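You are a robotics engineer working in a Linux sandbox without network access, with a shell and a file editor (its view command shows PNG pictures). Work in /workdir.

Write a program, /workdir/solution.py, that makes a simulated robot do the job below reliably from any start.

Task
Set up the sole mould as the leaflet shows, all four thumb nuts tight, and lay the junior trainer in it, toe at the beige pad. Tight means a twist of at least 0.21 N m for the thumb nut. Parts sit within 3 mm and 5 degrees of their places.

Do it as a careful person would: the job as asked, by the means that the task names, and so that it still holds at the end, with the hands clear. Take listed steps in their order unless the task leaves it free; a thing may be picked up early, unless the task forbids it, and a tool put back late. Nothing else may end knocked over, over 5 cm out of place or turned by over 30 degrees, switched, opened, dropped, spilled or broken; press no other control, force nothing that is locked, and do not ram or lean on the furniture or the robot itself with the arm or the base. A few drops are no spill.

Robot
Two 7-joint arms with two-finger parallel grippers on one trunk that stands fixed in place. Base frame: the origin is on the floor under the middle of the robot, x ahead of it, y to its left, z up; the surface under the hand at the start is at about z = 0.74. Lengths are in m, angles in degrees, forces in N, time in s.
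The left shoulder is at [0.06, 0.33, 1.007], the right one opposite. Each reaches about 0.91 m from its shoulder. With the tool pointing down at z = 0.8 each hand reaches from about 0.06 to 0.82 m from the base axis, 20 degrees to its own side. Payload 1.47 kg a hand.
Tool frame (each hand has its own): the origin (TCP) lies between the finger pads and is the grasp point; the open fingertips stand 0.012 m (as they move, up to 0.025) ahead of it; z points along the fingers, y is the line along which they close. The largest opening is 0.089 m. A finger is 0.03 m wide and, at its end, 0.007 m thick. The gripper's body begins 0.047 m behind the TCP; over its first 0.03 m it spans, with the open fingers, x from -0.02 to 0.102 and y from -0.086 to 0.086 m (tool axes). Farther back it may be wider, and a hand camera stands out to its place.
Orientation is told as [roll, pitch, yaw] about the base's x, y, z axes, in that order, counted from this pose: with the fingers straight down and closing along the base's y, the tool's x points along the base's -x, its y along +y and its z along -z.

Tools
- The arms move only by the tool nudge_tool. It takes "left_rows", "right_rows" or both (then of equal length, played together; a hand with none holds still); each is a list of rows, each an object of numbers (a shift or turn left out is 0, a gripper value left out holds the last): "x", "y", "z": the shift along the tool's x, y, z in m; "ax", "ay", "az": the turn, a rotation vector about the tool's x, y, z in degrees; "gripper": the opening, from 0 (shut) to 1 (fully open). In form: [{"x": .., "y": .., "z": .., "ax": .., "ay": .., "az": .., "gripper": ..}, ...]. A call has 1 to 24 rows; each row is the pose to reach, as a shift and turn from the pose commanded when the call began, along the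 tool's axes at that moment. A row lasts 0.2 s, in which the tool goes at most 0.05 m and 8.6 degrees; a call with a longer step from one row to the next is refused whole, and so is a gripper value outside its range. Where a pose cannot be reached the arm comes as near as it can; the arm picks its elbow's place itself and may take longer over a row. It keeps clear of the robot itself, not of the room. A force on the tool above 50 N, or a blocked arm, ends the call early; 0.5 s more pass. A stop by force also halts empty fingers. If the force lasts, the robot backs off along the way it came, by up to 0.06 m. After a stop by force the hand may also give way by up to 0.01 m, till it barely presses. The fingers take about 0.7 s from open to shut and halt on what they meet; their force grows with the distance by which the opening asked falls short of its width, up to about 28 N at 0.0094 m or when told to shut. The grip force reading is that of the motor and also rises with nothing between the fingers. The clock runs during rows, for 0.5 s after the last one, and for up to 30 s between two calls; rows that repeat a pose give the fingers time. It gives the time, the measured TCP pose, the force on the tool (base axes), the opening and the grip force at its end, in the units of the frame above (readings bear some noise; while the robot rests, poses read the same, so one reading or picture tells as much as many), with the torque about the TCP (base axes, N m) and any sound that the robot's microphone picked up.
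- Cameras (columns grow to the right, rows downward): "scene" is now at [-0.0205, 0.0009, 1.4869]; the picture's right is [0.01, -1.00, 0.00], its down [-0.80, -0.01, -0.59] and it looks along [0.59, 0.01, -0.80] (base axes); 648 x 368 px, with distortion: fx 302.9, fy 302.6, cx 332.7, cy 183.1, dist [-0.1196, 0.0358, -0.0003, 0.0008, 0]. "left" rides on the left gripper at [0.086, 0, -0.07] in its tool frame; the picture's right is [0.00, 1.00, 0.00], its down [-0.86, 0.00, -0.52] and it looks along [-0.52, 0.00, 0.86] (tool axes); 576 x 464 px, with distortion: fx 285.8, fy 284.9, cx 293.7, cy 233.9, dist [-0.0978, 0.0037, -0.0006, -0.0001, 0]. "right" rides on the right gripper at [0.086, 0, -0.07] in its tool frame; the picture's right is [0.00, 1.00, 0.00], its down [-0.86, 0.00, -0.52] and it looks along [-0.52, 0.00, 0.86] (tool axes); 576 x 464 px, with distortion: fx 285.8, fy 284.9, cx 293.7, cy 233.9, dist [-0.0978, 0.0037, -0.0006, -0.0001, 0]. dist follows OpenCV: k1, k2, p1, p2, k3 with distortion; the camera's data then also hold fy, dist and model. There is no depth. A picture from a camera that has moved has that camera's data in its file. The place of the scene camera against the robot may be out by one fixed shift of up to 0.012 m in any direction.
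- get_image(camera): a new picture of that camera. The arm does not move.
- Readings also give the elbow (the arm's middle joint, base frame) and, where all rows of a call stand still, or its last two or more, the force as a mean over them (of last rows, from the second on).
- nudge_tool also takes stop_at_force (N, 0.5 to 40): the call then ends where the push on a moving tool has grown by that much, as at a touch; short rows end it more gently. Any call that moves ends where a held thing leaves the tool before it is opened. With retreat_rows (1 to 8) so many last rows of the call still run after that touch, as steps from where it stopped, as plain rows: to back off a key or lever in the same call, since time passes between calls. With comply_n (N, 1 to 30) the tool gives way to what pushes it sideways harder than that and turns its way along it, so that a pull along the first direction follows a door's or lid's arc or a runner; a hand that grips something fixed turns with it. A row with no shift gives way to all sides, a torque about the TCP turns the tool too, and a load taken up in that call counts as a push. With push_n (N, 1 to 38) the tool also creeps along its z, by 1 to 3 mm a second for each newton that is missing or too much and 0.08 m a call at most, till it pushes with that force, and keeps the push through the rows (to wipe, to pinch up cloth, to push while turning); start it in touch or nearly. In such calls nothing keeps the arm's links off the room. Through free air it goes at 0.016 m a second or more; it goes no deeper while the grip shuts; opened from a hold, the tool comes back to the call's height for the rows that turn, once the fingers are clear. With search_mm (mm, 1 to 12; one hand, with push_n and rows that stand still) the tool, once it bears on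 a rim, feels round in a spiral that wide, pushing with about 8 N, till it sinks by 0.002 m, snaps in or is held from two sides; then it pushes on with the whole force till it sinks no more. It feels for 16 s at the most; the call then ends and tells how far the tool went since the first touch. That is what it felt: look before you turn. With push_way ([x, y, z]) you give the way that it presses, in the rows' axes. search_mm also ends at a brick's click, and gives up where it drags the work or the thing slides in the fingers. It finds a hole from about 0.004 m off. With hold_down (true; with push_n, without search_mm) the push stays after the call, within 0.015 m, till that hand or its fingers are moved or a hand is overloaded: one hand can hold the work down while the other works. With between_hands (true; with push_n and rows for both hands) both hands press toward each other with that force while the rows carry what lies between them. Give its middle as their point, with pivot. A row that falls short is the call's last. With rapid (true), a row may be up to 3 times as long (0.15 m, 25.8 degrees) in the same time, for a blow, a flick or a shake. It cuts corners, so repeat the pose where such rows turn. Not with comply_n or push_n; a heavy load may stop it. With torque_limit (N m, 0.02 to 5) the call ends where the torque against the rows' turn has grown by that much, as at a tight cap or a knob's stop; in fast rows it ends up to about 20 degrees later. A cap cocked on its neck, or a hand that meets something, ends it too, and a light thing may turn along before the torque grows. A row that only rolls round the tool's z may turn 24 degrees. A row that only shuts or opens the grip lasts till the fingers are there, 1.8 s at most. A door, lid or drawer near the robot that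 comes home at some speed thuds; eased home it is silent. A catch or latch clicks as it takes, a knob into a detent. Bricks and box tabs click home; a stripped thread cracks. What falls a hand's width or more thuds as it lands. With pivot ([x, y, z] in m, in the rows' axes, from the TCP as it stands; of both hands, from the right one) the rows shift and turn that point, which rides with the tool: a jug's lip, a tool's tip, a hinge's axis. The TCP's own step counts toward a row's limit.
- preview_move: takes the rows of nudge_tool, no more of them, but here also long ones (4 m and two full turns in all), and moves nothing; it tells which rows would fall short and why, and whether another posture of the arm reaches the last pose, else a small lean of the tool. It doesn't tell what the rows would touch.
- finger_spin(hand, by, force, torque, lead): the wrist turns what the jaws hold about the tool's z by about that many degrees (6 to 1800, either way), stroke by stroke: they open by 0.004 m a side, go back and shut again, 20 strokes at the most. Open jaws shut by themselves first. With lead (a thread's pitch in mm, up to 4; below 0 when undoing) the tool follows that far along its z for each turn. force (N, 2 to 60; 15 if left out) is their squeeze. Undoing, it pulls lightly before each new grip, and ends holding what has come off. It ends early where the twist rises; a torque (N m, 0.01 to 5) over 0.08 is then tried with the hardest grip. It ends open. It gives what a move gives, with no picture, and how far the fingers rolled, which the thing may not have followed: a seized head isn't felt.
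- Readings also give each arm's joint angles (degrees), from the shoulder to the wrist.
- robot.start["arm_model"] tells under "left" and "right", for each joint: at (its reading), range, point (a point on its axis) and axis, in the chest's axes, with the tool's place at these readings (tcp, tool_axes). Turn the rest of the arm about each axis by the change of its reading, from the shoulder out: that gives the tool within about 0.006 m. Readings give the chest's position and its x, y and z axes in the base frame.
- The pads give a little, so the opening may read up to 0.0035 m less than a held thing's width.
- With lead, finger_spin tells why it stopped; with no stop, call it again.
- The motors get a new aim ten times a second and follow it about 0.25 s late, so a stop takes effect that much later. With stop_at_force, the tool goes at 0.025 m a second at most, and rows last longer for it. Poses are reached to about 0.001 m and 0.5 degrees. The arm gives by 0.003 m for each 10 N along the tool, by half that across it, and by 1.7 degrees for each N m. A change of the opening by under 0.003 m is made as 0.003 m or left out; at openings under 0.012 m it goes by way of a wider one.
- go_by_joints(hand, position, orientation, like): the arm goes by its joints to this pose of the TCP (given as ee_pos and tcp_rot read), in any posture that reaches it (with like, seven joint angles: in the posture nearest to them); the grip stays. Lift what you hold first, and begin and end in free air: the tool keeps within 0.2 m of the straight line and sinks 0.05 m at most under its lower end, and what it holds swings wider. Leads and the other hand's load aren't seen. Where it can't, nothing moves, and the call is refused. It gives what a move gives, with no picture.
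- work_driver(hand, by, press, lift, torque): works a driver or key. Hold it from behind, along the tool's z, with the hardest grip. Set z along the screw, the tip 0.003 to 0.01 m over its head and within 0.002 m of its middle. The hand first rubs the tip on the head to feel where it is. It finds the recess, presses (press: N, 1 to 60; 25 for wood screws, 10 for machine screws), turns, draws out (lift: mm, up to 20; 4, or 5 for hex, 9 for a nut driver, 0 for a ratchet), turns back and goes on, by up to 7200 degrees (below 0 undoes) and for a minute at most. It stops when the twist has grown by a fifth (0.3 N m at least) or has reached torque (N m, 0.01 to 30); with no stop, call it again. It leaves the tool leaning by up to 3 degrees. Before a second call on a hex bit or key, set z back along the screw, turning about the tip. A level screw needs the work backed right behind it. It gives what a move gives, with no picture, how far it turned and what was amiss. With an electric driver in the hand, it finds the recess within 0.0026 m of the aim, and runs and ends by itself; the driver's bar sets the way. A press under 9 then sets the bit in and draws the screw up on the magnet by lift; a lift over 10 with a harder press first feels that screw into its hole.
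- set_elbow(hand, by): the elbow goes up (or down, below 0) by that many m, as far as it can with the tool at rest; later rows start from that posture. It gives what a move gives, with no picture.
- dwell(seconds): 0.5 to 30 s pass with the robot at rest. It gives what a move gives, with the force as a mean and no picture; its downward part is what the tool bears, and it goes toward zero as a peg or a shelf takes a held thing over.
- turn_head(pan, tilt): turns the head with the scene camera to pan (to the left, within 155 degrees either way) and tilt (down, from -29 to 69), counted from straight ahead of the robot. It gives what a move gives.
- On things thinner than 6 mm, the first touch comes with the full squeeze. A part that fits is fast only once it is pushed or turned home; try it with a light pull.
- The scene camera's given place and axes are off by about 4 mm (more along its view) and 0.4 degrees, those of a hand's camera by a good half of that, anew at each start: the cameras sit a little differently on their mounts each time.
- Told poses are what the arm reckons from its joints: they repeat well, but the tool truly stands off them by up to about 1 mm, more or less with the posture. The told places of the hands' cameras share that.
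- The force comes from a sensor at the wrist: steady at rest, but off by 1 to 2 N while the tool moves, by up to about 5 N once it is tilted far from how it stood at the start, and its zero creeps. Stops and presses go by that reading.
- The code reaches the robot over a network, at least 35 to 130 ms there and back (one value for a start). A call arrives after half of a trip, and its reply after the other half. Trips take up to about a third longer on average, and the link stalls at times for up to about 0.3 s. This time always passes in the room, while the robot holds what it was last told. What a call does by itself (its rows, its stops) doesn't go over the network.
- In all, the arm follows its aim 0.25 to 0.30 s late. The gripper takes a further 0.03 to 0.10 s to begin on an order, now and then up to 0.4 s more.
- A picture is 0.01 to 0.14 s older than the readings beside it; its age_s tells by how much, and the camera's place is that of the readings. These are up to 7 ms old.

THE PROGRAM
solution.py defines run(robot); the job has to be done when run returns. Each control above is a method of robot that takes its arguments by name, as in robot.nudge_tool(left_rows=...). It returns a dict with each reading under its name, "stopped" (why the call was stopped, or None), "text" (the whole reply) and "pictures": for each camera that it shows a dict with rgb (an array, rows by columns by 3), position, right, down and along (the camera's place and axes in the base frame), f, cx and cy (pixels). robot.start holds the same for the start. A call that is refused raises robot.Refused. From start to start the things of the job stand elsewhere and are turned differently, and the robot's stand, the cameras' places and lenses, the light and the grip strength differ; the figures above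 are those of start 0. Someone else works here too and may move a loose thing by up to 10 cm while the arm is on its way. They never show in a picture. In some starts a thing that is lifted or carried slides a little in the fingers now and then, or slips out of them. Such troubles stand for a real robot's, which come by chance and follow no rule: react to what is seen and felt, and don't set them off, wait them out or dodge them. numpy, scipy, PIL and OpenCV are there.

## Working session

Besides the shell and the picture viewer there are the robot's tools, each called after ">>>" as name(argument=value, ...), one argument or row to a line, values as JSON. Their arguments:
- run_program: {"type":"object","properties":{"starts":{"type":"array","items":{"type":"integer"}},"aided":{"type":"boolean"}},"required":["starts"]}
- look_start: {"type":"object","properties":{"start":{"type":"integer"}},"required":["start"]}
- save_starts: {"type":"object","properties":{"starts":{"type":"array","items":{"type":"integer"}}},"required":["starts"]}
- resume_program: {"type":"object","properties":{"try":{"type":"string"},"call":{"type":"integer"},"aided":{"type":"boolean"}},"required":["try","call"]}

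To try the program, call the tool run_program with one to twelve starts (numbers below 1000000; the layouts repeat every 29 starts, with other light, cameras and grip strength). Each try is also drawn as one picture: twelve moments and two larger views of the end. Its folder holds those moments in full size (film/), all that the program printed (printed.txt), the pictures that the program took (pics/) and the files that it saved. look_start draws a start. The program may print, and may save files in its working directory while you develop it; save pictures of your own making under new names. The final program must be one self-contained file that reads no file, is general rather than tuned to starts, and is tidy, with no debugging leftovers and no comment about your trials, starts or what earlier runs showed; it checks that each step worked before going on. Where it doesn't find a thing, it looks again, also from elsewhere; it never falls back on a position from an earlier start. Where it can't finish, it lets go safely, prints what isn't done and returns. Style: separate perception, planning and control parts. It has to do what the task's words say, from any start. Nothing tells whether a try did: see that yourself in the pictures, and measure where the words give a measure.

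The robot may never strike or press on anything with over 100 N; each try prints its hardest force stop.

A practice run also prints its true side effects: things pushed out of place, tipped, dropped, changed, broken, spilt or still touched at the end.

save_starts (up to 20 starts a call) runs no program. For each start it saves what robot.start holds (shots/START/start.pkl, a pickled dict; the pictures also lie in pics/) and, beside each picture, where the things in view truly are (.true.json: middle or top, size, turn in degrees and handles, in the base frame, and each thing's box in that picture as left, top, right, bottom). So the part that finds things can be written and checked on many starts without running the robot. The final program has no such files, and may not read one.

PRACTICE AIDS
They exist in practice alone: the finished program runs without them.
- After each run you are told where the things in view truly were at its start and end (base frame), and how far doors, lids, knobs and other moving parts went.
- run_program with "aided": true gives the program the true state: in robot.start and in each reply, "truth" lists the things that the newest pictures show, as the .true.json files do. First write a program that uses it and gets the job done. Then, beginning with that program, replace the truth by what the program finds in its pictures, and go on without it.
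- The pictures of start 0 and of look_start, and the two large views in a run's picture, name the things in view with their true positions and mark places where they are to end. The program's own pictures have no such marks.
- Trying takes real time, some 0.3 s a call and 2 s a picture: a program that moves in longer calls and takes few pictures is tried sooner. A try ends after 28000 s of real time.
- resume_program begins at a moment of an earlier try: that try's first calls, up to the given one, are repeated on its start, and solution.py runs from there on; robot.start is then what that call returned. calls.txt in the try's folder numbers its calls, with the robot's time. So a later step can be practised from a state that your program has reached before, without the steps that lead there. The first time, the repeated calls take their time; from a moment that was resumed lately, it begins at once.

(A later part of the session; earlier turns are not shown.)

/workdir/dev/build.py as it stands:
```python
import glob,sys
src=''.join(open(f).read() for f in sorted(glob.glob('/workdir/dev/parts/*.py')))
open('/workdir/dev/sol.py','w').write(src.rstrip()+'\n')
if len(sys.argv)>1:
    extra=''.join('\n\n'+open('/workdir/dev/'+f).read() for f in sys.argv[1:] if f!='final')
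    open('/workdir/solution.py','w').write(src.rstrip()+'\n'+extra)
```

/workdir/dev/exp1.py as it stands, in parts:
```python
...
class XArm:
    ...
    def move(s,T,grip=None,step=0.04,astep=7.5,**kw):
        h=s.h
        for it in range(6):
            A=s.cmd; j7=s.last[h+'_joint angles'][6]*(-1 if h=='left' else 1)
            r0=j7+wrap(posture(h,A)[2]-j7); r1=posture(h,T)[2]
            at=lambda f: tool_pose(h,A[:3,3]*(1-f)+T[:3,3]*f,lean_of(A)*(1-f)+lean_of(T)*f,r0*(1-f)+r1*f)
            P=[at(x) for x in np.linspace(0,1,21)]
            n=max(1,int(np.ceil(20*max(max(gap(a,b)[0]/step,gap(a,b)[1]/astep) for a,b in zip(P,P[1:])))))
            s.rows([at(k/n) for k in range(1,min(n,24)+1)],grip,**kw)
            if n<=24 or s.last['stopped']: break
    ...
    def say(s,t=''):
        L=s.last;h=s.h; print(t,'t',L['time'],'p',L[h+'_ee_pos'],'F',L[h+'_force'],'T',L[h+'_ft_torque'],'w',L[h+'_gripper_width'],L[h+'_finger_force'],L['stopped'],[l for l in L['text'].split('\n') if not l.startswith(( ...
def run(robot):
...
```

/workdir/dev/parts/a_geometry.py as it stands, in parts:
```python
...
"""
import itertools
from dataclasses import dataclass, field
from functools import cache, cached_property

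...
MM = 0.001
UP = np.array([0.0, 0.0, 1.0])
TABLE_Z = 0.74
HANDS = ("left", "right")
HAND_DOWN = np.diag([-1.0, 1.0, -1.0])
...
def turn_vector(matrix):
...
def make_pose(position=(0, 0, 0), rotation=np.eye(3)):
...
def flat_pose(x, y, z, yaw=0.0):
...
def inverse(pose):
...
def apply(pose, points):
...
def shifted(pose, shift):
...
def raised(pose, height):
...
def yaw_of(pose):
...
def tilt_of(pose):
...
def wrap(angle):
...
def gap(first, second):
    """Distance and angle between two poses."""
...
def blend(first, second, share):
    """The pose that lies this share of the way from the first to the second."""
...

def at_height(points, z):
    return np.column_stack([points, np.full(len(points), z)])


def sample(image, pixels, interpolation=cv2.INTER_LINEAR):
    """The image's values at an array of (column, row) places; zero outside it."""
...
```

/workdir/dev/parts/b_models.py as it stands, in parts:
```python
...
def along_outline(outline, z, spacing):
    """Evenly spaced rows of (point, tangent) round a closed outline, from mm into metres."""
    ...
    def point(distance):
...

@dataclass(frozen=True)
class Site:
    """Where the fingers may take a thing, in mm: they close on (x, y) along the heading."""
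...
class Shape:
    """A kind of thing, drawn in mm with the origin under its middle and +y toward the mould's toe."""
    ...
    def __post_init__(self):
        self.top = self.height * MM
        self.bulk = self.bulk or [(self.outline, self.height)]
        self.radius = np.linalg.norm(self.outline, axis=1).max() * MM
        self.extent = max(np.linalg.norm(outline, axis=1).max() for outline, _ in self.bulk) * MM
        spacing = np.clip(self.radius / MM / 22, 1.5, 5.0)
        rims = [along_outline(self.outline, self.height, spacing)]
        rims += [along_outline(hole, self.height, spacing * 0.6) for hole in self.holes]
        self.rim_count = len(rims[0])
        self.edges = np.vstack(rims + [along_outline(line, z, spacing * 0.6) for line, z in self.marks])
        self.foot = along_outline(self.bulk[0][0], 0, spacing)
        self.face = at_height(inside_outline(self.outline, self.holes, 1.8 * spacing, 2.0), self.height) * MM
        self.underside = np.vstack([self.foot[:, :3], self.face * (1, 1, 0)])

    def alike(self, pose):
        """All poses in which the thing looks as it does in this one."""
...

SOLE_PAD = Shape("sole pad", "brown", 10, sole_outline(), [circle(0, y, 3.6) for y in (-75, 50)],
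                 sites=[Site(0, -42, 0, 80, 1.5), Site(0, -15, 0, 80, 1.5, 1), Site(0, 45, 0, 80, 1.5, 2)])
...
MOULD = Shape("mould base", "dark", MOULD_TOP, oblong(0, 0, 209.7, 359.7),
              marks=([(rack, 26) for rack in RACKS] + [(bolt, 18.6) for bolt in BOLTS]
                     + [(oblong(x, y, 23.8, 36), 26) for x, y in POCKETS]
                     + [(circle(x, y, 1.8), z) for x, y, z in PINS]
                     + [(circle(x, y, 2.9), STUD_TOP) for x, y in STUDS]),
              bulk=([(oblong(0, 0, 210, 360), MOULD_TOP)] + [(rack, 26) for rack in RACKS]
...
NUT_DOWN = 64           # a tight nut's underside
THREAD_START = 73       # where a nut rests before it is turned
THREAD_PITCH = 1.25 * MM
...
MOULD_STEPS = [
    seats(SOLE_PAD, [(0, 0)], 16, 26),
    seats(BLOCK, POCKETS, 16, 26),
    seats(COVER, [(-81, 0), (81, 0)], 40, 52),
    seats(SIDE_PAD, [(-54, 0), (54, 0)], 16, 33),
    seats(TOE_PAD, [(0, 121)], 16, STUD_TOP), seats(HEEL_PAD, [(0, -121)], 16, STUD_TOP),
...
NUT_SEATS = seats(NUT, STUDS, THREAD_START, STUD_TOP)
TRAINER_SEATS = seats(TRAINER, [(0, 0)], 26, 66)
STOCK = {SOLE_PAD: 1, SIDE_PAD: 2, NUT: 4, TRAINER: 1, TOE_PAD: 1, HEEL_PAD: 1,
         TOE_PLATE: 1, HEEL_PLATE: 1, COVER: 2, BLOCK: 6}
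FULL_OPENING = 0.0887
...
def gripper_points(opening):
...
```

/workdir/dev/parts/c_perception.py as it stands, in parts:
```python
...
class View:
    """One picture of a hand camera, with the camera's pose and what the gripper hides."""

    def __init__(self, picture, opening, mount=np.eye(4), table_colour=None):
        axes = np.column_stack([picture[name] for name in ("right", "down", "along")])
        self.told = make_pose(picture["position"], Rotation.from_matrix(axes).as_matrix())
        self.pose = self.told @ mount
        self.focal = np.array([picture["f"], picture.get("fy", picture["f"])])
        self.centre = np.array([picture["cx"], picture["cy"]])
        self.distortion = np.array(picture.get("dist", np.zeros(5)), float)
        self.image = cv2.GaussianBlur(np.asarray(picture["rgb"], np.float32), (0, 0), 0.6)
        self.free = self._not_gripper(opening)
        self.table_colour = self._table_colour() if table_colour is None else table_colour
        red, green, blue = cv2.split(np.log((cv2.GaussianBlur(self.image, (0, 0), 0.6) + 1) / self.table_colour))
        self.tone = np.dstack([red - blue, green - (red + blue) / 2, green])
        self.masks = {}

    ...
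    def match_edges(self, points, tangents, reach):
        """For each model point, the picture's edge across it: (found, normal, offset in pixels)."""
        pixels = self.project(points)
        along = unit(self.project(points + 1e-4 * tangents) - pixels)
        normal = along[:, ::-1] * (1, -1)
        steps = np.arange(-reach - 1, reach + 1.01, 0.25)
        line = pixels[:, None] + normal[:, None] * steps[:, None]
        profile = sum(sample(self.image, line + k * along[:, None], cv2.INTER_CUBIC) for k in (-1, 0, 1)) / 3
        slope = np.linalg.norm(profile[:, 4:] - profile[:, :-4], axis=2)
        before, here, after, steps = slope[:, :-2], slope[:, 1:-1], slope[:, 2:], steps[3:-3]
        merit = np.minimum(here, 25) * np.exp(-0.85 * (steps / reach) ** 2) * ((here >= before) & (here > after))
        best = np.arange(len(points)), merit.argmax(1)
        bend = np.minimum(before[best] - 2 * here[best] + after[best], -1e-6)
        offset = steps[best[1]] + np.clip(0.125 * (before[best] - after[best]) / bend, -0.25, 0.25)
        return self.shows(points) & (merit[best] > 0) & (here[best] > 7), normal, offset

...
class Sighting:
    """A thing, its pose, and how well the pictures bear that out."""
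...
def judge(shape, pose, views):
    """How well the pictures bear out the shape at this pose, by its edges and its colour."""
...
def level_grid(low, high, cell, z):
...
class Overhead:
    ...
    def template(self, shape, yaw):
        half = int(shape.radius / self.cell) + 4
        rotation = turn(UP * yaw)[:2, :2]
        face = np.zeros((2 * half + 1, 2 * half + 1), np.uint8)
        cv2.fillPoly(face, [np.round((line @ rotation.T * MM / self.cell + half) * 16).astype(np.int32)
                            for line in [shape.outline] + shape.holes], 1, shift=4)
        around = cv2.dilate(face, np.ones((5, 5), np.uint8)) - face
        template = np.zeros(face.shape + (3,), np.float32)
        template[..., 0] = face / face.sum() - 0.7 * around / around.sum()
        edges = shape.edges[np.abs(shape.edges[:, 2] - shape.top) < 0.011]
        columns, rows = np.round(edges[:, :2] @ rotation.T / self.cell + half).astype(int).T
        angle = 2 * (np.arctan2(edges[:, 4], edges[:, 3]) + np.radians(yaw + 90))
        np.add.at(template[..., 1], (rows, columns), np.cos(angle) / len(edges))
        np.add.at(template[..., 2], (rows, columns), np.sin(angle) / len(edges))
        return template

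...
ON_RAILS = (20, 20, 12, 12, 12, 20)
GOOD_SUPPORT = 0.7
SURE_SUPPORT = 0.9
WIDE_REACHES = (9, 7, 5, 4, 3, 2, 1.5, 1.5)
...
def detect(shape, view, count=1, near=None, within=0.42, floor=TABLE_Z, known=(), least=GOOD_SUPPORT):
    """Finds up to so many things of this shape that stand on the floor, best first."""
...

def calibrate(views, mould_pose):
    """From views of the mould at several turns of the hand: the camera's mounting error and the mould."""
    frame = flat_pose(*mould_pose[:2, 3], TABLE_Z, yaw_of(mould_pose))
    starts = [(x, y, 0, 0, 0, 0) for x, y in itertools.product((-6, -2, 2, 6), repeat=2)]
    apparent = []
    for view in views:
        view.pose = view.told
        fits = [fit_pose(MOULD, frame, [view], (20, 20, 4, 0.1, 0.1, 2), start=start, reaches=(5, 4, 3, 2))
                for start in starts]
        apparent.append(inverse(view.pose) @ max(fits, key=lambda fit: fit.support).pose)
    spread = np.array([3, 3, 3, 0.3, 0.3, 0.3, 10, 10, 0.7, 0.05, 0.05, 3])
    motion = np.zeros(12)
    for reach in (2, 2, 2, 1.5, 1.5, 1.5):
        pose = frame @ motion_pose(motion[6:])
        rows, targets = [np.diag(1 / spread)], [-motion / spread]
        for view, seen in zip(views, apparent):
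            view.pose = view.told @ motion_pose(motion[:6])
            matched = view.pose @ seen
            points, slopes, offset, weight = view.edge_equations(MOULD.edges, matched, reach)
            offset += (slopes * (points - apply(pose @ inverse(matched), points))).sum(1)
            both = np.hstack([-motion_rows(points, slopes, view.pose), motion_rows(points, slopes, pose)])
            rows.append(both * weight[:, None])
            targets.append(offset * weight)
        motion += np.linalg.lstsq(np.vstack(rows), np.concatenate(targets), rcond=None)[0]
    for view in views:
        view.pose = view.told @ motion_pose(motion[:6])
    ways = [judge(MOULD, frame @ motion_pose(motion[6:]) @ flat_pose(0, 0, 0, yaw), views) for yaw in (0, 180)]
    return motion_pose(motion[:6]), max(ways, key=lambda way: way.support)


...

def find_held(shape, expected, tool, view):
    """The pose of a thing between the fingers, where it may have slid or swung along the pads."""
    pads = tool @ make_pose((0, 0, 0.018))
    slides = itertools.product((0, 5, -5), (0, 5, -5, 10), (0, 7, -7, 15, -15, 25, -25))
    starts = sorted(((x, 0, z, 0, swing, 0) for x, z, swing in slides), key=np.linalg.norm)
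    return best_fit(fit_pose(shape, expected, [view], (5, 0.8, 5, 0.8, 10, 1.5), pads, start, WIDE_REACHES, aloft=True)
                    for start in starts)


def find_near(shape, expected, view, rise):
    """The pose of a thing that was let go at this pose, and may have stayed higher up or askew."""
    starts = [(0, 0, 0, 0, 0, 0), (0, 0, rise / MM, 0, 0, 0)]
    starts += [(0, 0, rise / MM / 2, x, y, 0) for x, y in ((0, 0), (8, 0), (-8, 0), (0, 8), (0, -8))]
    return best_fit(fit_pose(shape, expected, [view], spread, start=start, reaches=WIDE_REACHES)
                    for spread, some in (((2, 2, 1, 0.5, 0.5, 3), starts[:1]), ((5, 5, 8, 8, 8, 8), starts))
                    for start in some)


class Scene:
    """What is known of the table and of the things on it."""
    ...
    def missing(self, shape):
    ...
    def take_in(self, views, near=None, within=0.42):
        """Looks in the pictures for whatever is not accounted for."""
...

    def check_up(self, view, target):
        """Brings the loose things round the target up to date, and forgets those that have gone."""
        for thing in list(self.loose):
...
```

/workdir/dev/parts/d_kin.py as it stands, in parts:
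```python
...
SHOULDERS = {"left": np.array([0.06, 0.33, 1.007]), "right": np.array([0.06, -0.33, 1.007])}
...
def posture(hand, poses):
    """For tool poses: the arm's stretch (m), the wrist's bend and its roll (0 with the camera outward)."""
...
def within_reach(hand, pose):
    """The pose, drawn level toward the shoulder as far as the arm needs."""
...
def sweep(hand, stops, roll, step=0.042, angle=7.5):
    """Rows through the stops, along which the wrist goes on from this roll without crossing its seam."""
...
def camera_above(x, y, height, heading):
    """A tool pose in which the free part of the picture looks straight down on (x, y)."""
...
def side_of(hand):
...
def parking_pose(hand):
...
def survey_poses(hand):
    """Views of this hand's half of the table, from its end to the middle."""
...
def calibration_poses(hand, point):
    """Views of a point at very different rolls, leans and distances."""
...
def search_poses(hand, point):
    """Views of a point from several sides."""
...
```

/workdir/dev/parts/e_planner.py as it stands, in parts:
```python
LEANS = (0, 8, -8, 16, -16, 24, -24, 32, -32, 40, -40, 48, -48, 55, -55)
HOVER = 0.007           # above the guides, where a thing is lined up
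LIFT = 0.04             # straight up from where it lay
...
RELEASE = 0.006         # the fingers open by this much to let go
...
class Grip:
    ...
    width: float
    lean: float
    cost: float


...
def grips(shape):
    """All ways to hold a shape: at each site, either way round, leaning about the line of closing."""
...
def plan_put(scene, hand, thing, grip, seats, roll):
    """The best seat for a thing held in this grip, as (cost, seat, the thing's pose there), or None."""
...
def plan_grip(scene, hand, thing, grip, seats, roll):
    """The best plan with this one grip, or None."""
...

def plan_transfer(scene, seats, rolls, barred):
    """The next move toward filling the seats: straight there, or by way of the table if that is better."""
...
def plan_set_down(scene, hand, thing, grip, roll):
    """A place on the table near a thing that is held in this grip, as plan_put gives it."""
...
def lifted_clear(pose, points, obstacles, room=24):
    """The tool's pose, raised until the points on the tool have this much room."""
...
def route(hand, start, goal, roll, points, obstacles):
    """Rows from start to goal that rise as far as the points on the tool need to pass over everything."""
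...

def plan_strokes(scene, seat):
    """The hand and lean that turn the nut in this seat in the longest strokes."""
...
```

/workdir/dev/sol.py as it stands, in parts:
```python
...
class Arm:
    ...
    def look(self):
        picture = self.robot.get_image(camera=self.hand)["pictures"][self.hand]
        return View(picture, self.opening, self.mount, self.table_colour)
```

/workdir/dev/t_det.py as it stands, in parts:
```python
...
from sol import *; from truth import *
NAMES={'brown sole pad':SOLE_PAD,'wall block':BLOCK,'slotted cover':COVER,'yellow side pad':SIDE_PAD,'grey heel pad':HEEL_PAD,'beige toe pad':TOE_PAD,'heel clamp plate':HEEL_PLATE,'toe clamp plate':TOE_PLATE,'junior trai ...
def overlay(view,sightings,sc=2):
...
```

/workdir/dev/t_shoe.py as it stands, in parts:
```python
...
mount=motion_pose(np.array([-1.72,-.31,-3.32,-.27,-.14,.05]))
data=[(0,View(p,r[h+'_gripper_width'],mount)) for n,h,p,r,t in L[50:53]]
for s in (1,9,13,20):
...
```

```bash
cd /workdir/dev; cat > parts/f_control.py <<'EOF'
# ======================================================================================
# Control
# ======================================================================================

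ROW_NAMES = ("x", "y", "z", "ax", "ay", "az")
MOST_ROWS = 24
TOUCH = 4.5             # N, ends a guarded move
GIVE = 0.15 * MM        # of the arm, for each newton from the side


class Mishap(Exception):
    """A step went wrong in a way that a new look and another try may put right."""


class Arm:
    """One arm with its gripper and camera."""

    def __init__(self, robot, hand):
        self.robot, self.hand, self.readings = robot, hand, robot.start
        self.aim = self.pose          # the pose last commanded
        self.mount = np.eye(4)        # the camera's true pose against its told one
        self.table_colour = None

    def reading(self, name):
        return np.asarray(self.readings[f"{self.hand}_{name}"], float)

    @property
    def pose(self):
        rotation = Rotation.from_euler("xyz", self.reading("tcp_rot"), degrees=True).as_matrix()
        return make_pose(self.reading("ee_pos"), rotation @ HAND_DOWN)

    @property
    def opening(self):
        return float(self.reading("gripper_width"))

    @property
    def roll(self):
        """The wrist's roll, counted on the same side of its seam as the last joint."""
        joint = -side_of(self.hand) * self.reading("joint angles")[6]
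        return joint + wrap(posture(self.hand, self.aim)[2] - joint)

    def twist(self, point):
        """The torque on the tool about the upright line through the point."""
        return (self.reading("ft_torque") + np.cross(self.pose[:3, 3] - point, self.reading("force")))[2]

    def look(self):
        picture = self.robot.get_image(camera=self.hand)["pictures"][self.hand]
        return View(picture, self.opening, self.mount, self.table_colour)

    def look_from(self, pose):
        self.move(pose)
        return self.look()

    def _rows(self, poses, opening):
        steps = [inverse(self.aim) @ pose for pose in poses]
        grip = {} if opening is None else {"gripper": float(np.clip(opening / FULL_OPENING, 0, 1))}
        rows = [dict(zip(ROW_NAMES, np.r_[step[:3, 3], turn_vector(step)].tolist()), **grip) for step in steps]
        return {f"{self.hand}_rows": rows}

    def follow(self, poses, opening=None, **options):
        """Plays the poses as rows and tells whether the tool got to the last."""
        for first in range(0, len(poses), MOST_ROWS):
            batch = poses[first:first + MOST_ROWS]
            self.readings = self.robot.nudge_tool(**self._rows(batch, opening), **options)
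            distance, angle = gap(self.pose, batch[-1])
            if self.readings["stopped"] or distance > 0.004 or angle > 2.5:
                self.aim = self.pose
                return False
            self.aim = blend(batch[-1], self.pose, 0.5)
        return True

    def move(self, *goals, opening=None):
        return self.follow(sweep(self.hand, [self.aim, *goals], self.roll), opening)

    def slide(self, goal, step, opening=None, **options):
        """A straight move in rows no longer than the step."""
        return self.follow(line(self.aim, goal, step), opening, **options)

    def feel(self, goal, step, force=TOUCH):
        """A straight move that ends at a touch."""
        return self.slide(goal, step, stop_at_force=force)

    def grip(self, opening):
        self.follow([self.aim], opening)

    def travel(self, goal, points, obstacles, opening=None):
        """Takes the points on the tool over the obstacles to the goal."""
        if not self.follow(route(self.hand, self.aim, goal, self.roll, points, obstacles), opening):
            raise Mishap(f"the {self.hand} arm did not get through ({self.readings['stopped']})")

    def lift_elbow(self):
        """In free air, brings an elbow that has swung far aside back over the arm."""
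        joints = self.reading("joint angles")
        if abs(joints[2]) > 55:
            offset = self.pose[:3, 3] - SHOULDERS[self.hand]
            inward = -side_of(self.hand) * np.degrees(np.arctan2(offset[1], offset[0]))
            with suppress(self.robot.Refused):
                self.readings = self.robot.go_by_joints(
                    hand=self.hand, position=self.reading("ee_pos").tolist(),
                    orientation=self.reading("tcp_rot").tolist(), like=[inward, 0, 0, 90, 0, 80, 0])
                self.aim = self.pose


class Load:
    """A thing in an arm's grip."""

    def __init__(self, arm, thing, width):
        self.arm, self.thing, self.width = arm, thing, width
        self.hold = inverse(arm.pose) @ thing.pose        # the thing's pose in the tool frame

    @property
    def pose(self):
        return self.arm.pose @ self.hold

    @property
    def held(self):
        return abs(self.arm.opening + 0.001 - self.width) < 0.005

    @property
    def grip(self):
        return Grip(inverse(self.hold), self.width)

    @property
    def points(self):
        return np.vstack([gripper_points(self.width), apply(self.hold, self.thing.shape.underside)])

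    def tool_for(self, pose):
        return pose @ inverse(self.hold)

    def measure(self):
        """Sees how the thing sits between the fingers."""
        view = self.arm.look()
        seen = find_held(self.thing.shape, self.pose, self.arm.pose, view)
        if not self.held or seen.support < FAIR_SUPPORT:
            raise Mishap(f"the {self.thing.shape.name} is not in the fingers as it was taken")
        self.hold, self.thing.pose = inverse(self.arm.pose) @ seen.pose, seen.pose
        return view

    def carry(self, pose, obstacles):
        """Takes the thing to a place above the pose from which it can go straight down."""
        points = self.points
        self.arm.travel(lifted_clear(self.tool_for(pose), points, obstacles), points, obstacles)

    def line_up(self, pose):
        """Brings the thing to the pose by eye."""
        for _ in range(4):
            self.arm.slide(self.tool_for(pose), 0.01)
            self.measure()
            feet = self.thing.shape.foot[:, :3]
            if np.abs(apply(self.pose, feet) - apply(pose, feet)).max(0) @ (1, 1, 0.2) < 0.0011:
                return

    def lower(self, goal, entry):
        """Lowers the thing along its guides, giving way to them, and tells how high above the goal it ends."""
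        arm, idle = self.arm, self.arm.reading("force")
        height = self.pose[2, 3] - goal[2, 3]
        for _ in range(6):
            before = height
            arm.follow([raised(arm.aim, z - height) for z in descent(height, entry)], stop_at_force=TOUCH)
            height = self.pose[2, 3] - goal[2, 3]
            if height < 0.0015 or height > min(before - 0.0007, entry - 0.0015) or not self.held:
                break
            arm.slide(shifted(arm.aim, (arm.reading("force") - idle) * (GIVE, GIVE, 0)), 0.002)
        return height

    def insert(self, goal, entry):
        """Puts the thing over its guides and down; where it lands on them, it tries a little aside."""
        for aside in ((0, 0), (0, 0), (1, 0), (-1, 0), (0, 1), (0, -1), (1, 1), (-1, -1), (1, -1), (-1, 1)):
            self.line_up(shifted(goal, np.r_[np.array(aside) * 0.0011, entry + HOVER]))
            height = self.lower(goal, entry)
            if height < max(entry - 0.004, 0.003):
                return
        raise Mishap(f"the {self.thing.shape.name} does not go in")

    def let_go(self):
        """Opens the fingers a little and draws them straight up."""
        self.thing.pose = self.pose
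        self.arm.grip(self.width + RELEASE)
        self.arm.slide(within_reach(self.arm.hand, raised(self.arm.aim, 0.045)), 0.015)


EOF
cat > parts/g_job.py <<'EOF'
# ======================================================================================
# The job
# ======================================================================================

TIGHT = 0.28            # N m, with a margin over what is asked
SEATED = (0.0025, 4.0)  # how far from its seat a part may be, and by what angle


class Stuck(Exception):
    """The job cannot go on."""


class Job:
    def __init__(self, robot):
        self.arms = {hand: Arm(robot, hand) for hand in HANDS}
        self.scene = None
        self.load = None
        self.tight = set()

    def do(self):
        self.survey()
        for step in MOULD_STEPS + [NUT_SEATS]:
            self.fill(step)
        for seat in NUT_SEATS:
            self.tighten(seat)
        self.fill(TRAINER_SEATS)

    # ---- getting about

    def go(self, arm, pose, opening=None):
        """Takes an empty hand to the pose, or as far above it as is clear."""
        obstacles = self.scene.obstacles() if self.scene else []
        points = np.vstack([gripper_points(arm.opening), gripper_points(opening or arm.opening)])
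        arm.travel(within_reach(arm.hand, lifted_clear(pose, points, obstacles)), points, obstacles, opening)

    def park(self, arm):
        if gap(arm.pose, parking_pose(arm.hand))[0] > 0.02:
            self.go(arm, parking_pose(arm.hand))
            arm.lift_elbow()

    def use(self, hand):
        """The arm of this hand, with the other one out of its way."""
        for arm in self.arms.values():
            if arm.hand != hand or abs(arm.reading("joint angles")[2]) > 70:
                self.park(arm)
        return self.arms[hand]

    # ---- looking

    def survey(self):
        """Looks the table over with both hands, and sets each camera right against the mould."""
        views, moulds = [], {}
        for hand in HANDS:
            arm = self.use(hand)
            wide = [arm.look_from(pose) for pose in survey_poses(hand)]
            arm.table_colour = np.median([view.table_colour for view in wide], axis=0)
            rough = (moulds.get(HANDS[0]) or self.find_mould(arm, wide)).pose
            close = [arm.look_from(pose) for pose in calibration_poses(hand, apply(rough, UP * MOULD.top))]
            useful = [view for view in wide + close if judge(MOULD, rough, [view]).shown > 0.55]
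            arm.mount, moulds[hand] = calibrate(useful, rough)
            if moulds[hand].support < FAIR_SUPPORT:
                raise Stuck("the mould could not be measured")
            for view in wide:
                view.pose = view.told @ arm.mount
            views += wide
        self.scene = Scene(views, moulds)

    @staticmethod
    def find_mould(arm, views):
        elsewhere = (arm.look_from(camera_above(x, y, 0.38, 90 * side_of(arm.hand)))
                     for x, y in ((0.6, 0.02), (0.55, -0.12), (0.5, 0.25)))
        for view in itertools.chain(views[::-1], elsewhere):
            if found := detect(MOULD, view, least=0.4):
                return found[0]
        raise Stuck("the mould was not found")

    def search(self, shape, last_seen=None):
        """Looks for missing things of this shape: where one was last seen, then all over the table."""
        nearest = sorted(HANDS, key=lambda hand: last_seen is not None and last_seen[1] * side_of(hand) < 0)
        poses = [] if last_seen is None else [(nearest[0], pose) for pose in search_poses(nearest[0], last_seen)]
        poses += [(hand, pose) for hand in nearest for pose in survey_poses(hand)[::-1]]
        poses += [(hand, pose) for hand in nearest for x in (0.45, 0.75) for y in (0.12, 0.42)
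                  for pose in search_poses(hand, np.array([x, y * side_of(hand), TABLE_Z]))[:2]]
        for hand, pose in poses:
            if not self.scene.missing(shape):
                return
            arm = self.use(hand)
            with suppress(Mishap):
                self.go(arm, pose, FULL_OPENING)
            self.scene.take_in([arm.look()])

    # ---- moving the parts

    def fill(self, step):
        """Brings things of one kind into all the seats of this step."""
        shape, barred, last_seen = step[0].shape, set(), None
        for _ in range(2 * len(step) + 8):
            empty = [seat for seat in step if seat not in self.scene.fitted]
            if not empty:
                return
            self.search(shape, last_seen)
            plan = plan_transfer(self.scene, empty, {hand: arm.roll for hand, arm in self.arms.items()}, barred)
            if not plan:
                raise Stuck(f"no {shape.name} was found that a hand can take")
            try:
                self.transfer(plan, empty if plan.seat in empty else [plan.seat], barred)
            except Mishap:
                self.empty_hand()
            last_seen = plan.thing.place * (1, 1, 0) + UP * TABLE_Z
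        raise Stuck(f"a {shape.name} could not be put in")

    def transfer(self, plan, seats, barred):
        arm, thing = self.use(plan.hand), plan.thing
        plan = self.close_in(arm, plan, seats)
        barred.add((plan.hand, thing, plan.grip))
        self.take(arm, plan)
        barred.discard((plan.hand, thing, plan.grip))
        seat, goal = self.bring(seats)
        self.load.insert(goal, seat.entry)
        self.release()
        if seat.entry and thing in self.scene.loose:
            distance, angle = min(gap(thing.pose, pose) for pose in thing.shape.alike(goal))
            if distance > SEATED[0] or (angle if thing.shape.symmetry else tilt_of(thing.pose)) > SEATED[1]:
                raise Mishap(f"the {thing.shape.name} is not down in its seat")
            thing.pose = goal
            self.scene.loose.remove(thing)
            self.scene.fitted[seat] = thing

    def close_in(self, arm, plan, seats):
        """Brings the open fingers just above the thing, looking on the way; gives the plan as it then is."""
        thing = plan.thing
        for back in (0.06, 0.0):
            above = lifted_clear(plan.pick, gripper_points(plan.opening), self.scene.obstacles())
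            self.go(arm, above @ make_pose((0, 0, -back)), plan.opening)
            believed = thing.pose
            self.scene.check_up(arm.look(), thing)
            if thing not in self.scene.loose or np.linalg.norm(thing.place - believed[:3, 3]) > 0.008:
                raise Mishap(f"the {thing.shape.name} has been moved")
            plan = plan_grip(self.scene, arm.hand, thing, plan.grip, seats, arm.roll)
            if not plan:
                raise Mishap(f"there is no room to take the {thing.shape.name} that way")
        return plan

    def take(self, arm, plan):
        thing = plan.thing
        above = raised(plan.pick, arm.aim[2, 3] - plan.pick[2, 3])
        arm.move(above, opening=plan.opening)
        if not arm.feel(plan.pick, 0.004) and arm.pose[2, 3] - plan.pick[2, 3] > 0.002:
            arm.slide(above, 0.01)
            raise Mishap(f"the fingers met something on the way to the {thing.shape.name}")
        self.load = Load(arm, thing, plan.grip.width)
        arm.grip(0)
        if not self.load.held:
            raise Mishap(f"the fingers missed the {thing.shape.name}")
        arm.slide(raised(arm.aim, LIFT), 0.012)
        self.load.measure()

    def bring(self, seats):
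        """Carries the load over the best of the seats, as it is held."""
        load, arm = self.load, self.load.arm
        for _ in range(3):
            put = plan_put(self.scene, arm.hand, load.thing, load.grip, seats, arm.roll)
            if not put:
                break
            _, seat, goal = put
            hold = load.hold
            load.carry(raised(goal, seat.entry + HOVER), self.scene.obstacles(without=load.thing))
            load.measure()
            if np.all(np.array(gap(hold, load.hold)) < (0.002, 2.5)):
                return seat, goal
        raise Mishap(f"the {load.thing.shape.name} cannot be put in as it is held")

    def release(self):
        """Lets the load go and sees where it has come to rest."""
        load, self.load = self.load, None
        load.let_go()
        thing = load.thing
        seen = find_near(thing.shape, thing.pose, load.arm.look(), 0.008)
        thing.pose = seen.pose
        if seen.support < FAIR_SUPPORT:
            self.scene.loose.remove(thing)

    def empty_hand(self):
        """Lays what the hand still holds on the table, or else notes that it has gone."""
        load = self.load
        if not load:
            return
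        arm, thing = load.arm, load.thing
        with suppress(Mishap):
            if load.held and (put := plan_set_down(self.scene, arm.hand, thing, load.grip, arm.roll)):
                load.carry(put[2], self.scene.obstacles(without=thing))
                load.lower(put[2], 0.0)
        self.release()

    # ---- the nuts

    def tighten(self, seat):
        """Runs the nut down its stud stroke by stroke and draws it tight."""
        strokes = plan_strokes(self.scene, seat)
        if not strokes:
            raise Stuck("no hand can turn one of the thumb nuts")
        arm, nut = self.use(strokes.hand), self.scene.fitted[seat]
        opening = strokes.grip.width + 0.008
        stud = self.scene.moulds[arm.hand] @ seat.pose @ flat_pose(0, 0, 0, strokes.heading)
        self.go(arm, stud @ strokes.grip.pose, opening)
        spinner = Spinner(arm, stud, strokes, opening)
        if spinner.engage() and spinner.run_down() and spinner.draw_tight(TIGHT):
            self.tight.add(seat)
        spinner.leave()
        nut.pose = raised(stud, -spinner.sunk)
        if seat not in self.tight:
            raise Stuck("a thumb nut could not be tightened")

    def withdraw(self):
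        self.empty_hand()
        for arm in self.arms.values():
            with suppress(Mishap):
                self.park(arm)

    def left_to_do(self):
        fitted = self.scene.fitted if self.scene else {}
        undone = [f"{seat.shape.name} not in place" for step in MOULD_STEPS + [NUT_SEATS, TRAINER_SEATS]
                  for seat in step if seat not in fitted]
        return undone + ["thumb nut not tight" for seat in NUT_SEATS if seat not in self.tight]


def run(robot):
    job = Job(robot)
    try:
        job.do()
    except (Stuck, Mishap, robot.Refused) as trouble:
        print(f"Stopped: {trouble}.")
    job.withdraw()
    undone = job.left_to_do()
    print("Not done: " + ", ".join(undone) if undone else "The mould is set up and the trainer lies in it.")
EOF
cat >> parts/f_control.py <<'EOF'
class Spinner:
    """Turns a nut down its stud with the fingers."""

    def __init__(self, arm, stud, strokes, opening):
        self.arm, self.stud, self.strokes, self.opening = arm, stud, strokes, opening
        self.angle = 0.0        # of the hand, from the start of a stroke
        self.turned = 0.0       # of the nut, in all
        self.step = 8.0 if strokes.grip.lean else 22.0

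    @property
    def sunk(self):
        return min(self.turned / 360 * THREAD_PITCH, (THREAD_START - NUT_DOWN) * MM)

    def _tool(self, angle):
        return self.stud @ flat_pose(0, 0, -self.sunk, -angle) @ self.strokes.grip.pose

    def _swing(self, angle, step, **options):
        count = int(abs(angle - self.angle) / step) + 1
        done = self.arm.follow([self._tool(a) for a in np.linspace(self.angle, angle, count + 1)[1:]], **options)
        reached = -yaw_of(inverse(self.stud) @ self.arm.aim @ inverse(self.strokes.grip.pose))
        middle = (self.angle + angle) / 2
        self.angle = middle + wrap(reached - middle)
        return done

    def _turn(self, by, step, **options):
        before = self.angle
        done = self._swing(before + by, step, **options)
        self.turned += self.angle - before
        return done

    def _new_grip(self, squeeze):
        """Opens, goes back by whole flats of the nut, and closes again."""
        self.arm.grip(self.opening)
        self._swing(self.angle % 30 if self.angle % 30 < 25 else 0.0, self.step)
        self.arm.slide(self._tool(self.angle), 0.004)
        idle = self.arm.twist(self.stud[:3, 3])
        self.arm.grip(squeeze)
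        return idle

    def engage(self):
        return self.arm.feel(self._tool(0.0), 0.004)

    def run_down(self):
        """Turns with a light grip until the nut bears on the plate."""
        while self.turned < 3600:
            self._new_grip(self.strokes.grip.width - 0.005)
            if not self._turn(self.strokes.length - self.angle, self.step, torque_limit=0.1):
                if self.turned > 1500:
                    return True
        return False

    def draw_tight(self, torque):
        """Turns on in small steps with the hardest grip until the wrist feels the torque."""
        for _ in range(8):
            idle = self._new_grip(0)
            while self.angle < self.strokes.length:
                twist = self.arm.twist(self.stud[:3, 3]) - idle
                if twist >= torque:
                    return True
                self._turn(2.0 if twist > torque / 2 else 5.0, self.step)
        return False

    def leave(self):
        self.arm.grip(self.opening)
        self.arm.slide(within_reach(self.arm.hand, raised(self.arm.aim, 0.04)), 0.015)


EOF
python3 - <<'EOF'
p='parts/a_geometry.py'; s=open(p).read()
s=s.replace('import itertools\n','import itertools\nfrom contextlib import suppress\n')
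s=s.replace('''def at_height(''','''def line(start, end, step, angle=5.0):
    """Poses on the straight way from start to end, no farther apart than the step and the angle."""
    count = int((np.array(gap(start, end)) / (step, angle)).max()) + 1
    return [blend(start, end, (k + 1) / count) for k in range(count)]


def at_height(''')
open(p,'w').write(s)
p='parts/b_models.py'; s=open(p).read()
s=s.replace('along_outline(line, z, spacing * 0.6) for line, z in self.marks','along_outline(mark, z, spacing * 0.6) for mark, z in self.marks')
open(p,'w').write(s)
p='parts/c_perception.py'; s=open(p).read()
s=s.replace('GOOD_SUPPORT = 0.7\n','FAIR_SUPPORT = 0.55\nGOOD_SUPPORT = 0.7\n')
s=s.replace("line = pixels[:, None] + normal","across = pixels[:, None] + normal").replace("sample(self.image, line + k","sample(self.image, across + k")
s=s.replace("np.round((line @ rotation.T","np.round((rim @ rotation.T").replace("for line in [shape.outline]","for rim in [shape.outline]")
open(p,'w').write(s)
p='parts/e_planner.py'; s=open(p).read()
s=s.replace("    lean: float\n    cost: float\n","    lean: float = 0.0\n    cost: float = 0.0\n")
s=s.replace('''@dataclass
class Strokes''','''def descent(height, entry):
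    """Heights on the way down into a seat: close together where the thing may touch."""
    heights = []
    while height > 0.0005:
        near = min(abs(height - entry), height) < 0.005
        height = max(height - (0.002 if near else 0.004), 0.0)
        heights.append(height)
    return heights


@dataclass
class Strokes''')
open(p,'w').write(s)
EOF
cat > log.py <<'EOF'
# ---- DEV LOGGING (not part of the final program)
import time as _t, pickle as _pk, traceback as _tb, os as _os, base64 as _b64, zlib as _z
np.set_printoptions(precision=2,suppress=True,linewidth=220)
_F=open('log.txt','w'); _S={'n':0,'t':0,'truth':{}, 'job':None}
def L(*a): print('[%d %.0fs]'%(_S['n'],_S['t']),*a,file=_F,flush=True)
def _pp(P): return '%s yaw %.1f tilt %.1f'%(P[:3,3]*1000,yaw_of(P),tilt_of(P))
def _dd(A,B): return '%s %s'%((B[:3,3]-A[:3,3])*1000,turn_vector(B[:3,:3]@A[:3,:3].T))
class _R:
    def __init__(s,r): s.r=r; s.start=r.start; s.Refused=r.Refused
    def __getattr__(s,name):
        def f(**k):
            try: out=getattr(s.r,name)(**k)
            except s.Refused as e:
                _S['n']+=1; L('REFUSED',name,str(e)[:300]); raise
            _S['n']+=1; _S['t']=out.get('time',_S['t'])
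            if name=='get_image':
                _S['last']=out.get('truth')
                for t in out.get('truth') or []:
                    if 'centre' in t: _S['truth'].setdefault(t['name'],[]).append((_S['n'],t['centre'],t.get('yaw'),t.get('tilt')))
            elif name!='preview_move':
                h='left' if 'left_rows' in k or k.get('hand')=='left' else 'right'
                rows=k.get(h+'_rows',[]); snd={a:b for a,b in out.items() if 'sound' in a or 'heard' in a or 'microphone' in a}
                L('   .',name[:5],h[0],len(rows),{a:b for a,b in k.items() if 'rows' not in a and a!='hand'} or '',np.array(out[h+'_ee_pos'])*1000,'F',out[h+'_force'],'T',out[h+'_ft_torque'],'w',out[h+'_gripper_width'],out[h+'_finger_force'],'j',np.round(out[h+'_joint angles']).astype(int),('STOP '+out['stopped'][:150]) if out['stopped'] else '',('SOUND %s'%snd) if snd else '')
            return out
        return f
_NM={'sole pad':'brown sole pad'}
def _true(sh,P):
    c=apply(P,UP*sh.top/2); T=[t for t in _S.get('last') or [] if t['name']==_NM.get(sh.name,sh.name) and 'centre' in t]
    if not T: return ''
    t=min(T,key=lambda t:np.linalg.norm(c-t['centre'])); p=360/max(1,sh.symmetry)
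    return 'vs truth %s %.1f tilt %s'%((c-t['centre'])*1000,(yaw_of(P)-t['yaw']+p/2)%p-p/2,t.get('tilt'))
def _wrap(owner,name,post=None,pre=None):
    f=owner[name] if isinstance(owner,dict) else getattr(owner,name)
    def g(*a,**k):
        t=_t.process_time(); c=pre(*a,**k) if pre else None
        r=f(*a,**k)
        if post: post(r,c,_t.process_time()-t,*a,**k)
        return r
    if isinstance(owner,dict): owner[name]=g
    else: setattr(owner,name,g)
_G=globals(); _REC=[]
def _rec(kind,shape,view,**k): _REC.append(dict(kind=kind,n=_S['n'],shape=shape.name,pose=view.pose,told=view.told,colour=view.table_colour,opening=_S['opening'],truth=_S.get('last'),**k))
_wrap(Arm,'look',lambda r,c,dt,arm:_S.update(opening=arm.opening))
_wrap(_G,'find_held',lambda r,c,dt,sh,e,tool,v:(_rec('held',sh,v,expected=e,tool=tool,got=r.pose),L('  held',sh.name,'sup %.2f shown %.2f'%(r.support,r.shown),'d(tool)',_dd(inverse(tool)@e,inverse(tool)@r.pose),_true(sh,r.pose),'%.1fs'%dt)))
_wrap(_G,'find_near',lambda r,c,dt,sh,e,v,*a:(_rec('near',sh,v,expected=e,got=r.pose),L('  near',sh.name,'sup %.2f shown %.2f'%(r.support,r.shown),'d',_dd(e,r.pose),_true(sh,r.pose),'%.1fs'%dt)))
_wrap(Scene,'check_up',lambda r,c,dt,s,v,t:(_rec('check',t.shape,v,expected=c[0],got=t.pose),L('  check',t.shape.name,'d',_dd(c[0],t.pose),'sup %.2f'%judge(t.shape,t.pose,[v]).support,_true(t.shape,t.pose),'LOST %s'%[x.shape.name for x in c[1] if x not in s.loose] if any(x not in s.loose for x in c[1]) else '','%.1fs'%dt)),lambda s,v,t:(t.pose,list(s.loose)))
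_wrap(Scene,'take_in',lambda r,c,dt,s,*a,**k:L('  take_in',[(x.shape.name,_pp(x.pose),round(x.support,2)) for x in s.loose if x not in c] if c else len(s.loose),'missing',{sh.name:s.missing(sh) for sh in STOCK if s.missing(sh)},'%.1fs'%dt),lambda s,*a,**k:list(s.loose))
_wrap(_G,'calibrate',lambda r,c,dt,v,m:L('calib',len(v),r[0][:3,3]*1000,turn_vector(r[0]),_pp(r[1].pose),'%.2f'%r[1].support,'%.1fs'%dt))
def _state(job):
    sc=job.scene; seats_=[s for st in MOULD_STEPS+[NUT_SEATS,TRAINER_SEATS] for s in st]
    odd=lambda t:(t.shape.name,t.shape.colour,t.shape.height,t.shape.outline,t.shape.bulk,t.pose)
    return dict(moulds=sc.moulds,mould=sc.fixtures[0].pose,fix=[odd(t) for t in sc.fixtures[1:]],rails=[odd(t) for t in sc.rails],table=sc.table,
      loose=[(t.shape.name,t.pose) for t in sc.loose],fitted=[(seats_.index(s),t.pose) for s,t in sc.fitted.items()],tight=[seats_.index(s) for s in job.tight],
      arms={h:(a.mount,a.table_colour) for h,a in job.arms.items()})
def _scene(d):
    sc=Scene.__new__(Scene); seats_=[s for st in MOULD_STEPS+[NUT_SEATS,TRAINER_SEATS] for s in st]; m={s.name:s for s in STOCK}
    odd=lambda n,c,h,o,b,p:Sighting(Shape(n,c,h,o,bulk=b),p)
    sc.moulds=d['moulds']; sc.fixtures=[Sighting(MOULD,d['mould'])]+[odd(*x) for x in d['fix']]; sc.rails=[odd(*x) for x in d['rails']]
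    sc.table=d['table']; sc.grid=level_grid((0.3,-0.7),(1.0,0.7),0.004,TABLE_Z)
    sc.loose=[Sighting(m[n],p) for n,p in d['loose']]; sc.fitted={seats_[k]:Sighting(seats_[k].shape,p) for k,p in d['fitted']}
    return sc,{seats_[k] for k in d['tight']}
_ST={}
def _snap(*a,**k):
    _ST[_S['n']]=_state(_S['job']); _pk.dump(_ST,open('states.pkl','wb')); _pk.dump(_REC,open('rec.pkl','wb'))
def _plan(p,c,dt,sc,seats_,*a):
    if not p: return L('PLAN none',seats_[0].shape.name)
    k=grips(p.thing.shape).index(p.grip)
    L('PLAN',p.thing.shape.name,p.hand,'site %d lean %d cost %.1f open +%.0f'%(k//(2*len(LEANS)),p.grip.lean,p.cost,(p.opening-p.grip.width)*1000),_pp(p.thing.pose),'->',_pp(p.goal),'' if p.seat in seats_ else 'RELAY','%.1fs'%dt)
_wrap(_G,'plan_transfer',_plan,_snap)
_wrap(_G,'plan_strokes',lambda r,c,dt,*a:L('STROKES',r and (r.hand,r.grip.lean,r.heading,r.length),'%.1fs'%dt),_snap)
_wrap(Load,'lower',lambda r,c,dt,s,g,e:L('  lower from',c,'to %.1f of %.1f'%(r*1000,e*1000),_dd(g,s.pose)),lambda s,g,e:_dd(g,s.pose))
_wrap(Spinner,'leave',lambda r,c,dt,s:L('  nut turned %.0f'%s.turned))
def _mi(s,*a): Exception.__init__(s,*a); L('MISHAP',*a); _S.setdefault('mis',[]).append((_S['n'],a[0][:60]))
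Mishap.__init__=_mi
_wrap(Job,'__init__',lambda r,c,dt,s,*a:_S.update(job=s))
_run=run
def run(robot):
    t=_t.time(); L('cpus',_os.cpu_count())
    try: _run(_R(robot))
    except Exception: L(_tb.format_exc()); print(_tb.format_exc()[-400:])
    if _S['job'].scene: _snap()
    _pk.dump(_S['truth'],open('truth.pkl','wb'))
    L('END'); print('t=%.0f calls %d cpu %.0f'%(_S['t'],_S['n'],_t.process_time()),_S.get('mis','')[:8])
EOF
cat > only_survey.py <<'EOF'
def _do(self):
    self.survey()
    for step in MOULD_STEPS[:2]: self.fill(step)
Job.do=_do
EOF
python3 build.py log.py only_survey.py; cd ..; python3 -c "import solution"; rm -f log.txt; cd dev; python3 t5.py 13 | tail -12
```

```text
  toe clamp plate  right site 1 lean   0 cost 7.3 open +15 pick [ 636. -152.] roll 15->-102 RELAY [ 636. -152.] 2.6s
  toe clamp plate  left  site 1 lean  24 cost 3.6 open +15 pick [ 636. -152.] roll 27->76  0.0s
  heel clamp plate left  site 1 lean   0 cost 1.4 open +15 pick [467. 427.] roll 106->56  0.1s
  thumb nut        right site 0 lean   0 cost 0.0 open +15 pick [ 752. -235.] roll -6->-3  0.0s
  thumb nut        right site 0 lean  16 cost 0.5 open +15 pick [ 811. -429.] roll 8->2  0.0s
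  thumb nut        right site 0 lean  24 cost 1.1 open +15 pick [ 837. -195.] roll -7->-4  0.0s
  thumb nut        right site 0 lean  48 cost 6.4 open +15 pick [ 911. -180.] roll 21->52  0.0s
  strokes ('left', 16, np.int64(45), np.int64(120)) 0.2s
  strokes ('left', 24, np.int64(30), np.int64(90)) 0.3s
  strokes ('left', 0, np.int64(105), np.int64(270)) 0.9s
  strokes ('left', 0, np.int64(105), np.int64(270)) 1.0s
  junior trainer   right site 0 lean   0 cost 1.1 open +15 pick [ 578. -422.] roll -131->38  0.0s
```

>>> run_program(
  starts=[0,13],
  aided=true,
)

```text
start 0: the program ran to its end; ended at 421 s after 279 calls; force stops 0; side effects: none; picture: runs/008_start0/film.png
truly, at the start (base frame, m): brown sole pad middle [0.495, -0.24, 0.745], turned -90.0 degrees; wall block middle [0.766, 0.233, 0.752], turned 3.0 degrees; wall block middle [0.767, 0.29, 0.752], turned -146.0 degrees; wall block middle [0.889, 0.321, 0.752], turned -23.0 degrees; wall block middle [0.502, 0.534, 0.752], turned -100.0 degrees; wall block middle [0.351, 0.391, 0.752], turned -170.0 degrees; wall block middle [0.833, 0.401, 0.752], turned -77.0 degrees; slotted cover middle [0.759, -0.054, 0.744], turned 175.0 degrees; slotted cover middle [0.623, -0.115, 0.744], turned -102.0 degrees; yellow side pad middle [0.419, -0.109, 0.765], turned -99.0 degrees; yellow side pad middle [0.433, -0.17, 0.765], turned -87.0 degrees; grey heel pad middle [0.397, 0.288, 0.761], turned 179.0 degrees; beige toe pad middle [0.599, 0.27, 0.761], turned -138.0 degrees; heel clamp plate middle [0.441, 0.424, 0.755], turned -92.0 degrees; toe clamp plate middle [0.637, 0.567, 0.743], turned -27.0 degrees; junior trainer middle [0.575, -0.391, 0.791], turned -59.0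 degrees
truly, at the end (base frame, m): brown sole pad middle [0.554, 0.06, 0.763], turned -90.0 degrees; wall block middle [0.759, 0.15, 0.752], turned 0.0 degrees; wall block middle [0.598, -0.021, 0.77], turned -90.0 degrees; wall block middle [0.889, 0.321, 0.752], turned -23.0 degrees; wall block middle [0.555, 0.141, 0.77], turned -90.0 degrees; wall block middle [0.555, -0.021, 0.77], turned 90.0 degrees; wall block middle [0.81, 0.388, 0.752], turned -90.0 degrees; slotted cover middle [0.759, -0.054, 0.744], turned 175.0 degrees; slotted cover middle [0.623, -0.115, 0.744], turned -102.0 degrees; yellow side pad middle [0.419, -0.109, 0.765], turned -99.0 degrees; yellow side pad middle [0.433, -0.17, 0.765], turned -87.0 degrees; grey heel pad middle [0.397, 0.288, 0.761], turned 179.0 degrees; beige toe pad middle [0.599, 0.27, 0.761], turned -138.0 degrees; heel clamp plate middle [0.441, 0.424, 0.755], turned -92.0 degrees; toe clamp plate middle [0.637, 0.567, 0.743], turned -27.0 degrees; junior trainer middle [0.575, -0.391, 0.791], turned -59.0 degrees
Stopped: a wall block could not be put in.
Not done: wall block not in place, wall block not in place, wall block not in place, slotted cover not in place, slotted cover not in place, yellow side pad not in place, yellow side pad not in place, beige toe pad not in place, grey heel pad not in place, toe clamp plate not in place, heel clamp plate not in place, thumb nut not in place, thumb nut not in place, thumb nut not in place, thumb nut not in place, junior trainer not in place, thumb nut not tight, thumb nut not tight, thumb nut not tight, thumb nut not tight
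t=421 calls 279 cpu 58 [(146, 'the wall block is not in the fingers as it was taken'), (180, 'the wall block has been moved'), (186, 'the wall block has been moved'), (197, 'the wall block is not in the fingers as it was taken'), (206, 'the wall block has been moved'), (212, 'the wall block has been moved'), (218, 'the wall block has been moved'), (224, 'the wall block has been moved')]

start 13: the program ran to its end; ended at 1133 s after 993 calls; force stops 0; side effects: none; picture: runs/008_start13/film.png
truly, at the start (base frame, m): brown sole pad middle [0.527, -0.249, 0.745], turned -90.0 degrees; wall block middle [0.78, 0.284, 0.752], turned 81.0 degrees; wall block middle [0.726, 0.305, 0.752], turned 84.0 degrees; wall block middle [0.518, 0.543, 0.752], turned -145.0 degrees; wall block middle [0.744, 0.212, 0.752], turned 123.0 degrees; wall block middle [0.767, 0.443, 0.752], turned -78.0 degrees; wall block middle [0.731, 0.502, 0.752], turned -76.0 degrees; slotted cover middle [0.671, -0.094, 0.744], turned -89.0 degrees; slotted cover middle [0.675, -0.159, 0.744], turned -88.0 degrees; yellow side pad middle [0.47, -0.083, 0.765], turned -100.0 degrees; yellow side pad middle [0.48, -0.149, 0.765], turned -85.0 degrees; grey heel pad middle [0.483, 0.246, 0.761], turned -89.0 degrees; beige toe pad middle [0.614, 0.267, 0.761], turned -89.0 degrees; heel clamp plate middle [0.467, 0.427, 0.755], turned -91.0 degrees; toe clamp plate middle [0.856, 0.54, 0.743], turned -170.0 degrees; junior trainer middle [0.577, -0.422, 0.791], turned 27.0 degrees
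truly, at the end (base frame, m): brown sole pad middle [0.604, 0.06, 0.763], turned -90.0 degrees; wall block middle [0.605, -0.021, 0.77], turned 91.0 degrees; wall block middle [0.647, -0.021, 0.77], turned 90.0 degrees; wall block middle [0.563, -0.022, 0.77], turned -90.0 degrees; wall block middle [0.563, -0.073, 0.752], turned 90.0 degrees; wall block middle [0.564, 0.141, 0.77], turned -90.0 degrees; wall block middle [0.605, 0.141, 0.77], turned -90.0 degrees; slotted cover middle [0.671, -0.094, 0.744], turned -89.0 degrees; slotted cover middle [0.675, -0.159, 0.744], turned -88.0 degrees; yellow side pad middle [0.47, -0.083, 0.765], turned -100.0 degrees; yellow side pad middle [0.479, -0.15, 0.765], turned -86.0 degrees; grey heel pad middle [0.483, 0.246, 0.761], turned -89.0 degrees; beige toe pad middle [0.614, 0.267, 0.761], turned -89.0 degrees; heel clamp plate middle [0.467, 0.427, 0.755], turned -91.0 degrees; toe clamp plate middle [0.856, 0.54, 0.743], turned -170.0 degrees; junior trainer middle [0.577, -0.422, 0.791], turned 27.0 degrees
Stopped: a wall block could not be put in.
Not done: wall block not in place, wall block not in place, slotted cover not in place, slotted cover not in place, yellow side pad not in place, yellow side pad not in place, beige toe pad not in place, grey heel pad not in place, toe clamp plate not in place, heel clamp plate not in place, thumb nut not in place, thumb nut not in place, thumb nut not in place, thumb nut not in place, junior trainer not in place, thumb nut not tight, thumb nut not tight, thumb nut not tight, thumb nut not tight
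t=1133 calls 993 cpu 129 [(205, 'the wall block does not go in'), (275, 'the wall block does not go in'), (291, 'the wall block is not in the fingers as it was taken'), (366, 'the wall block is not down in its seat'), (435, 'the wall block does not go in'), (510, 'the wall block is not down in its seat'), (585, 'the wall block does not go in'), (599, 'the wall block is not in the fingers as it was taken')]
```

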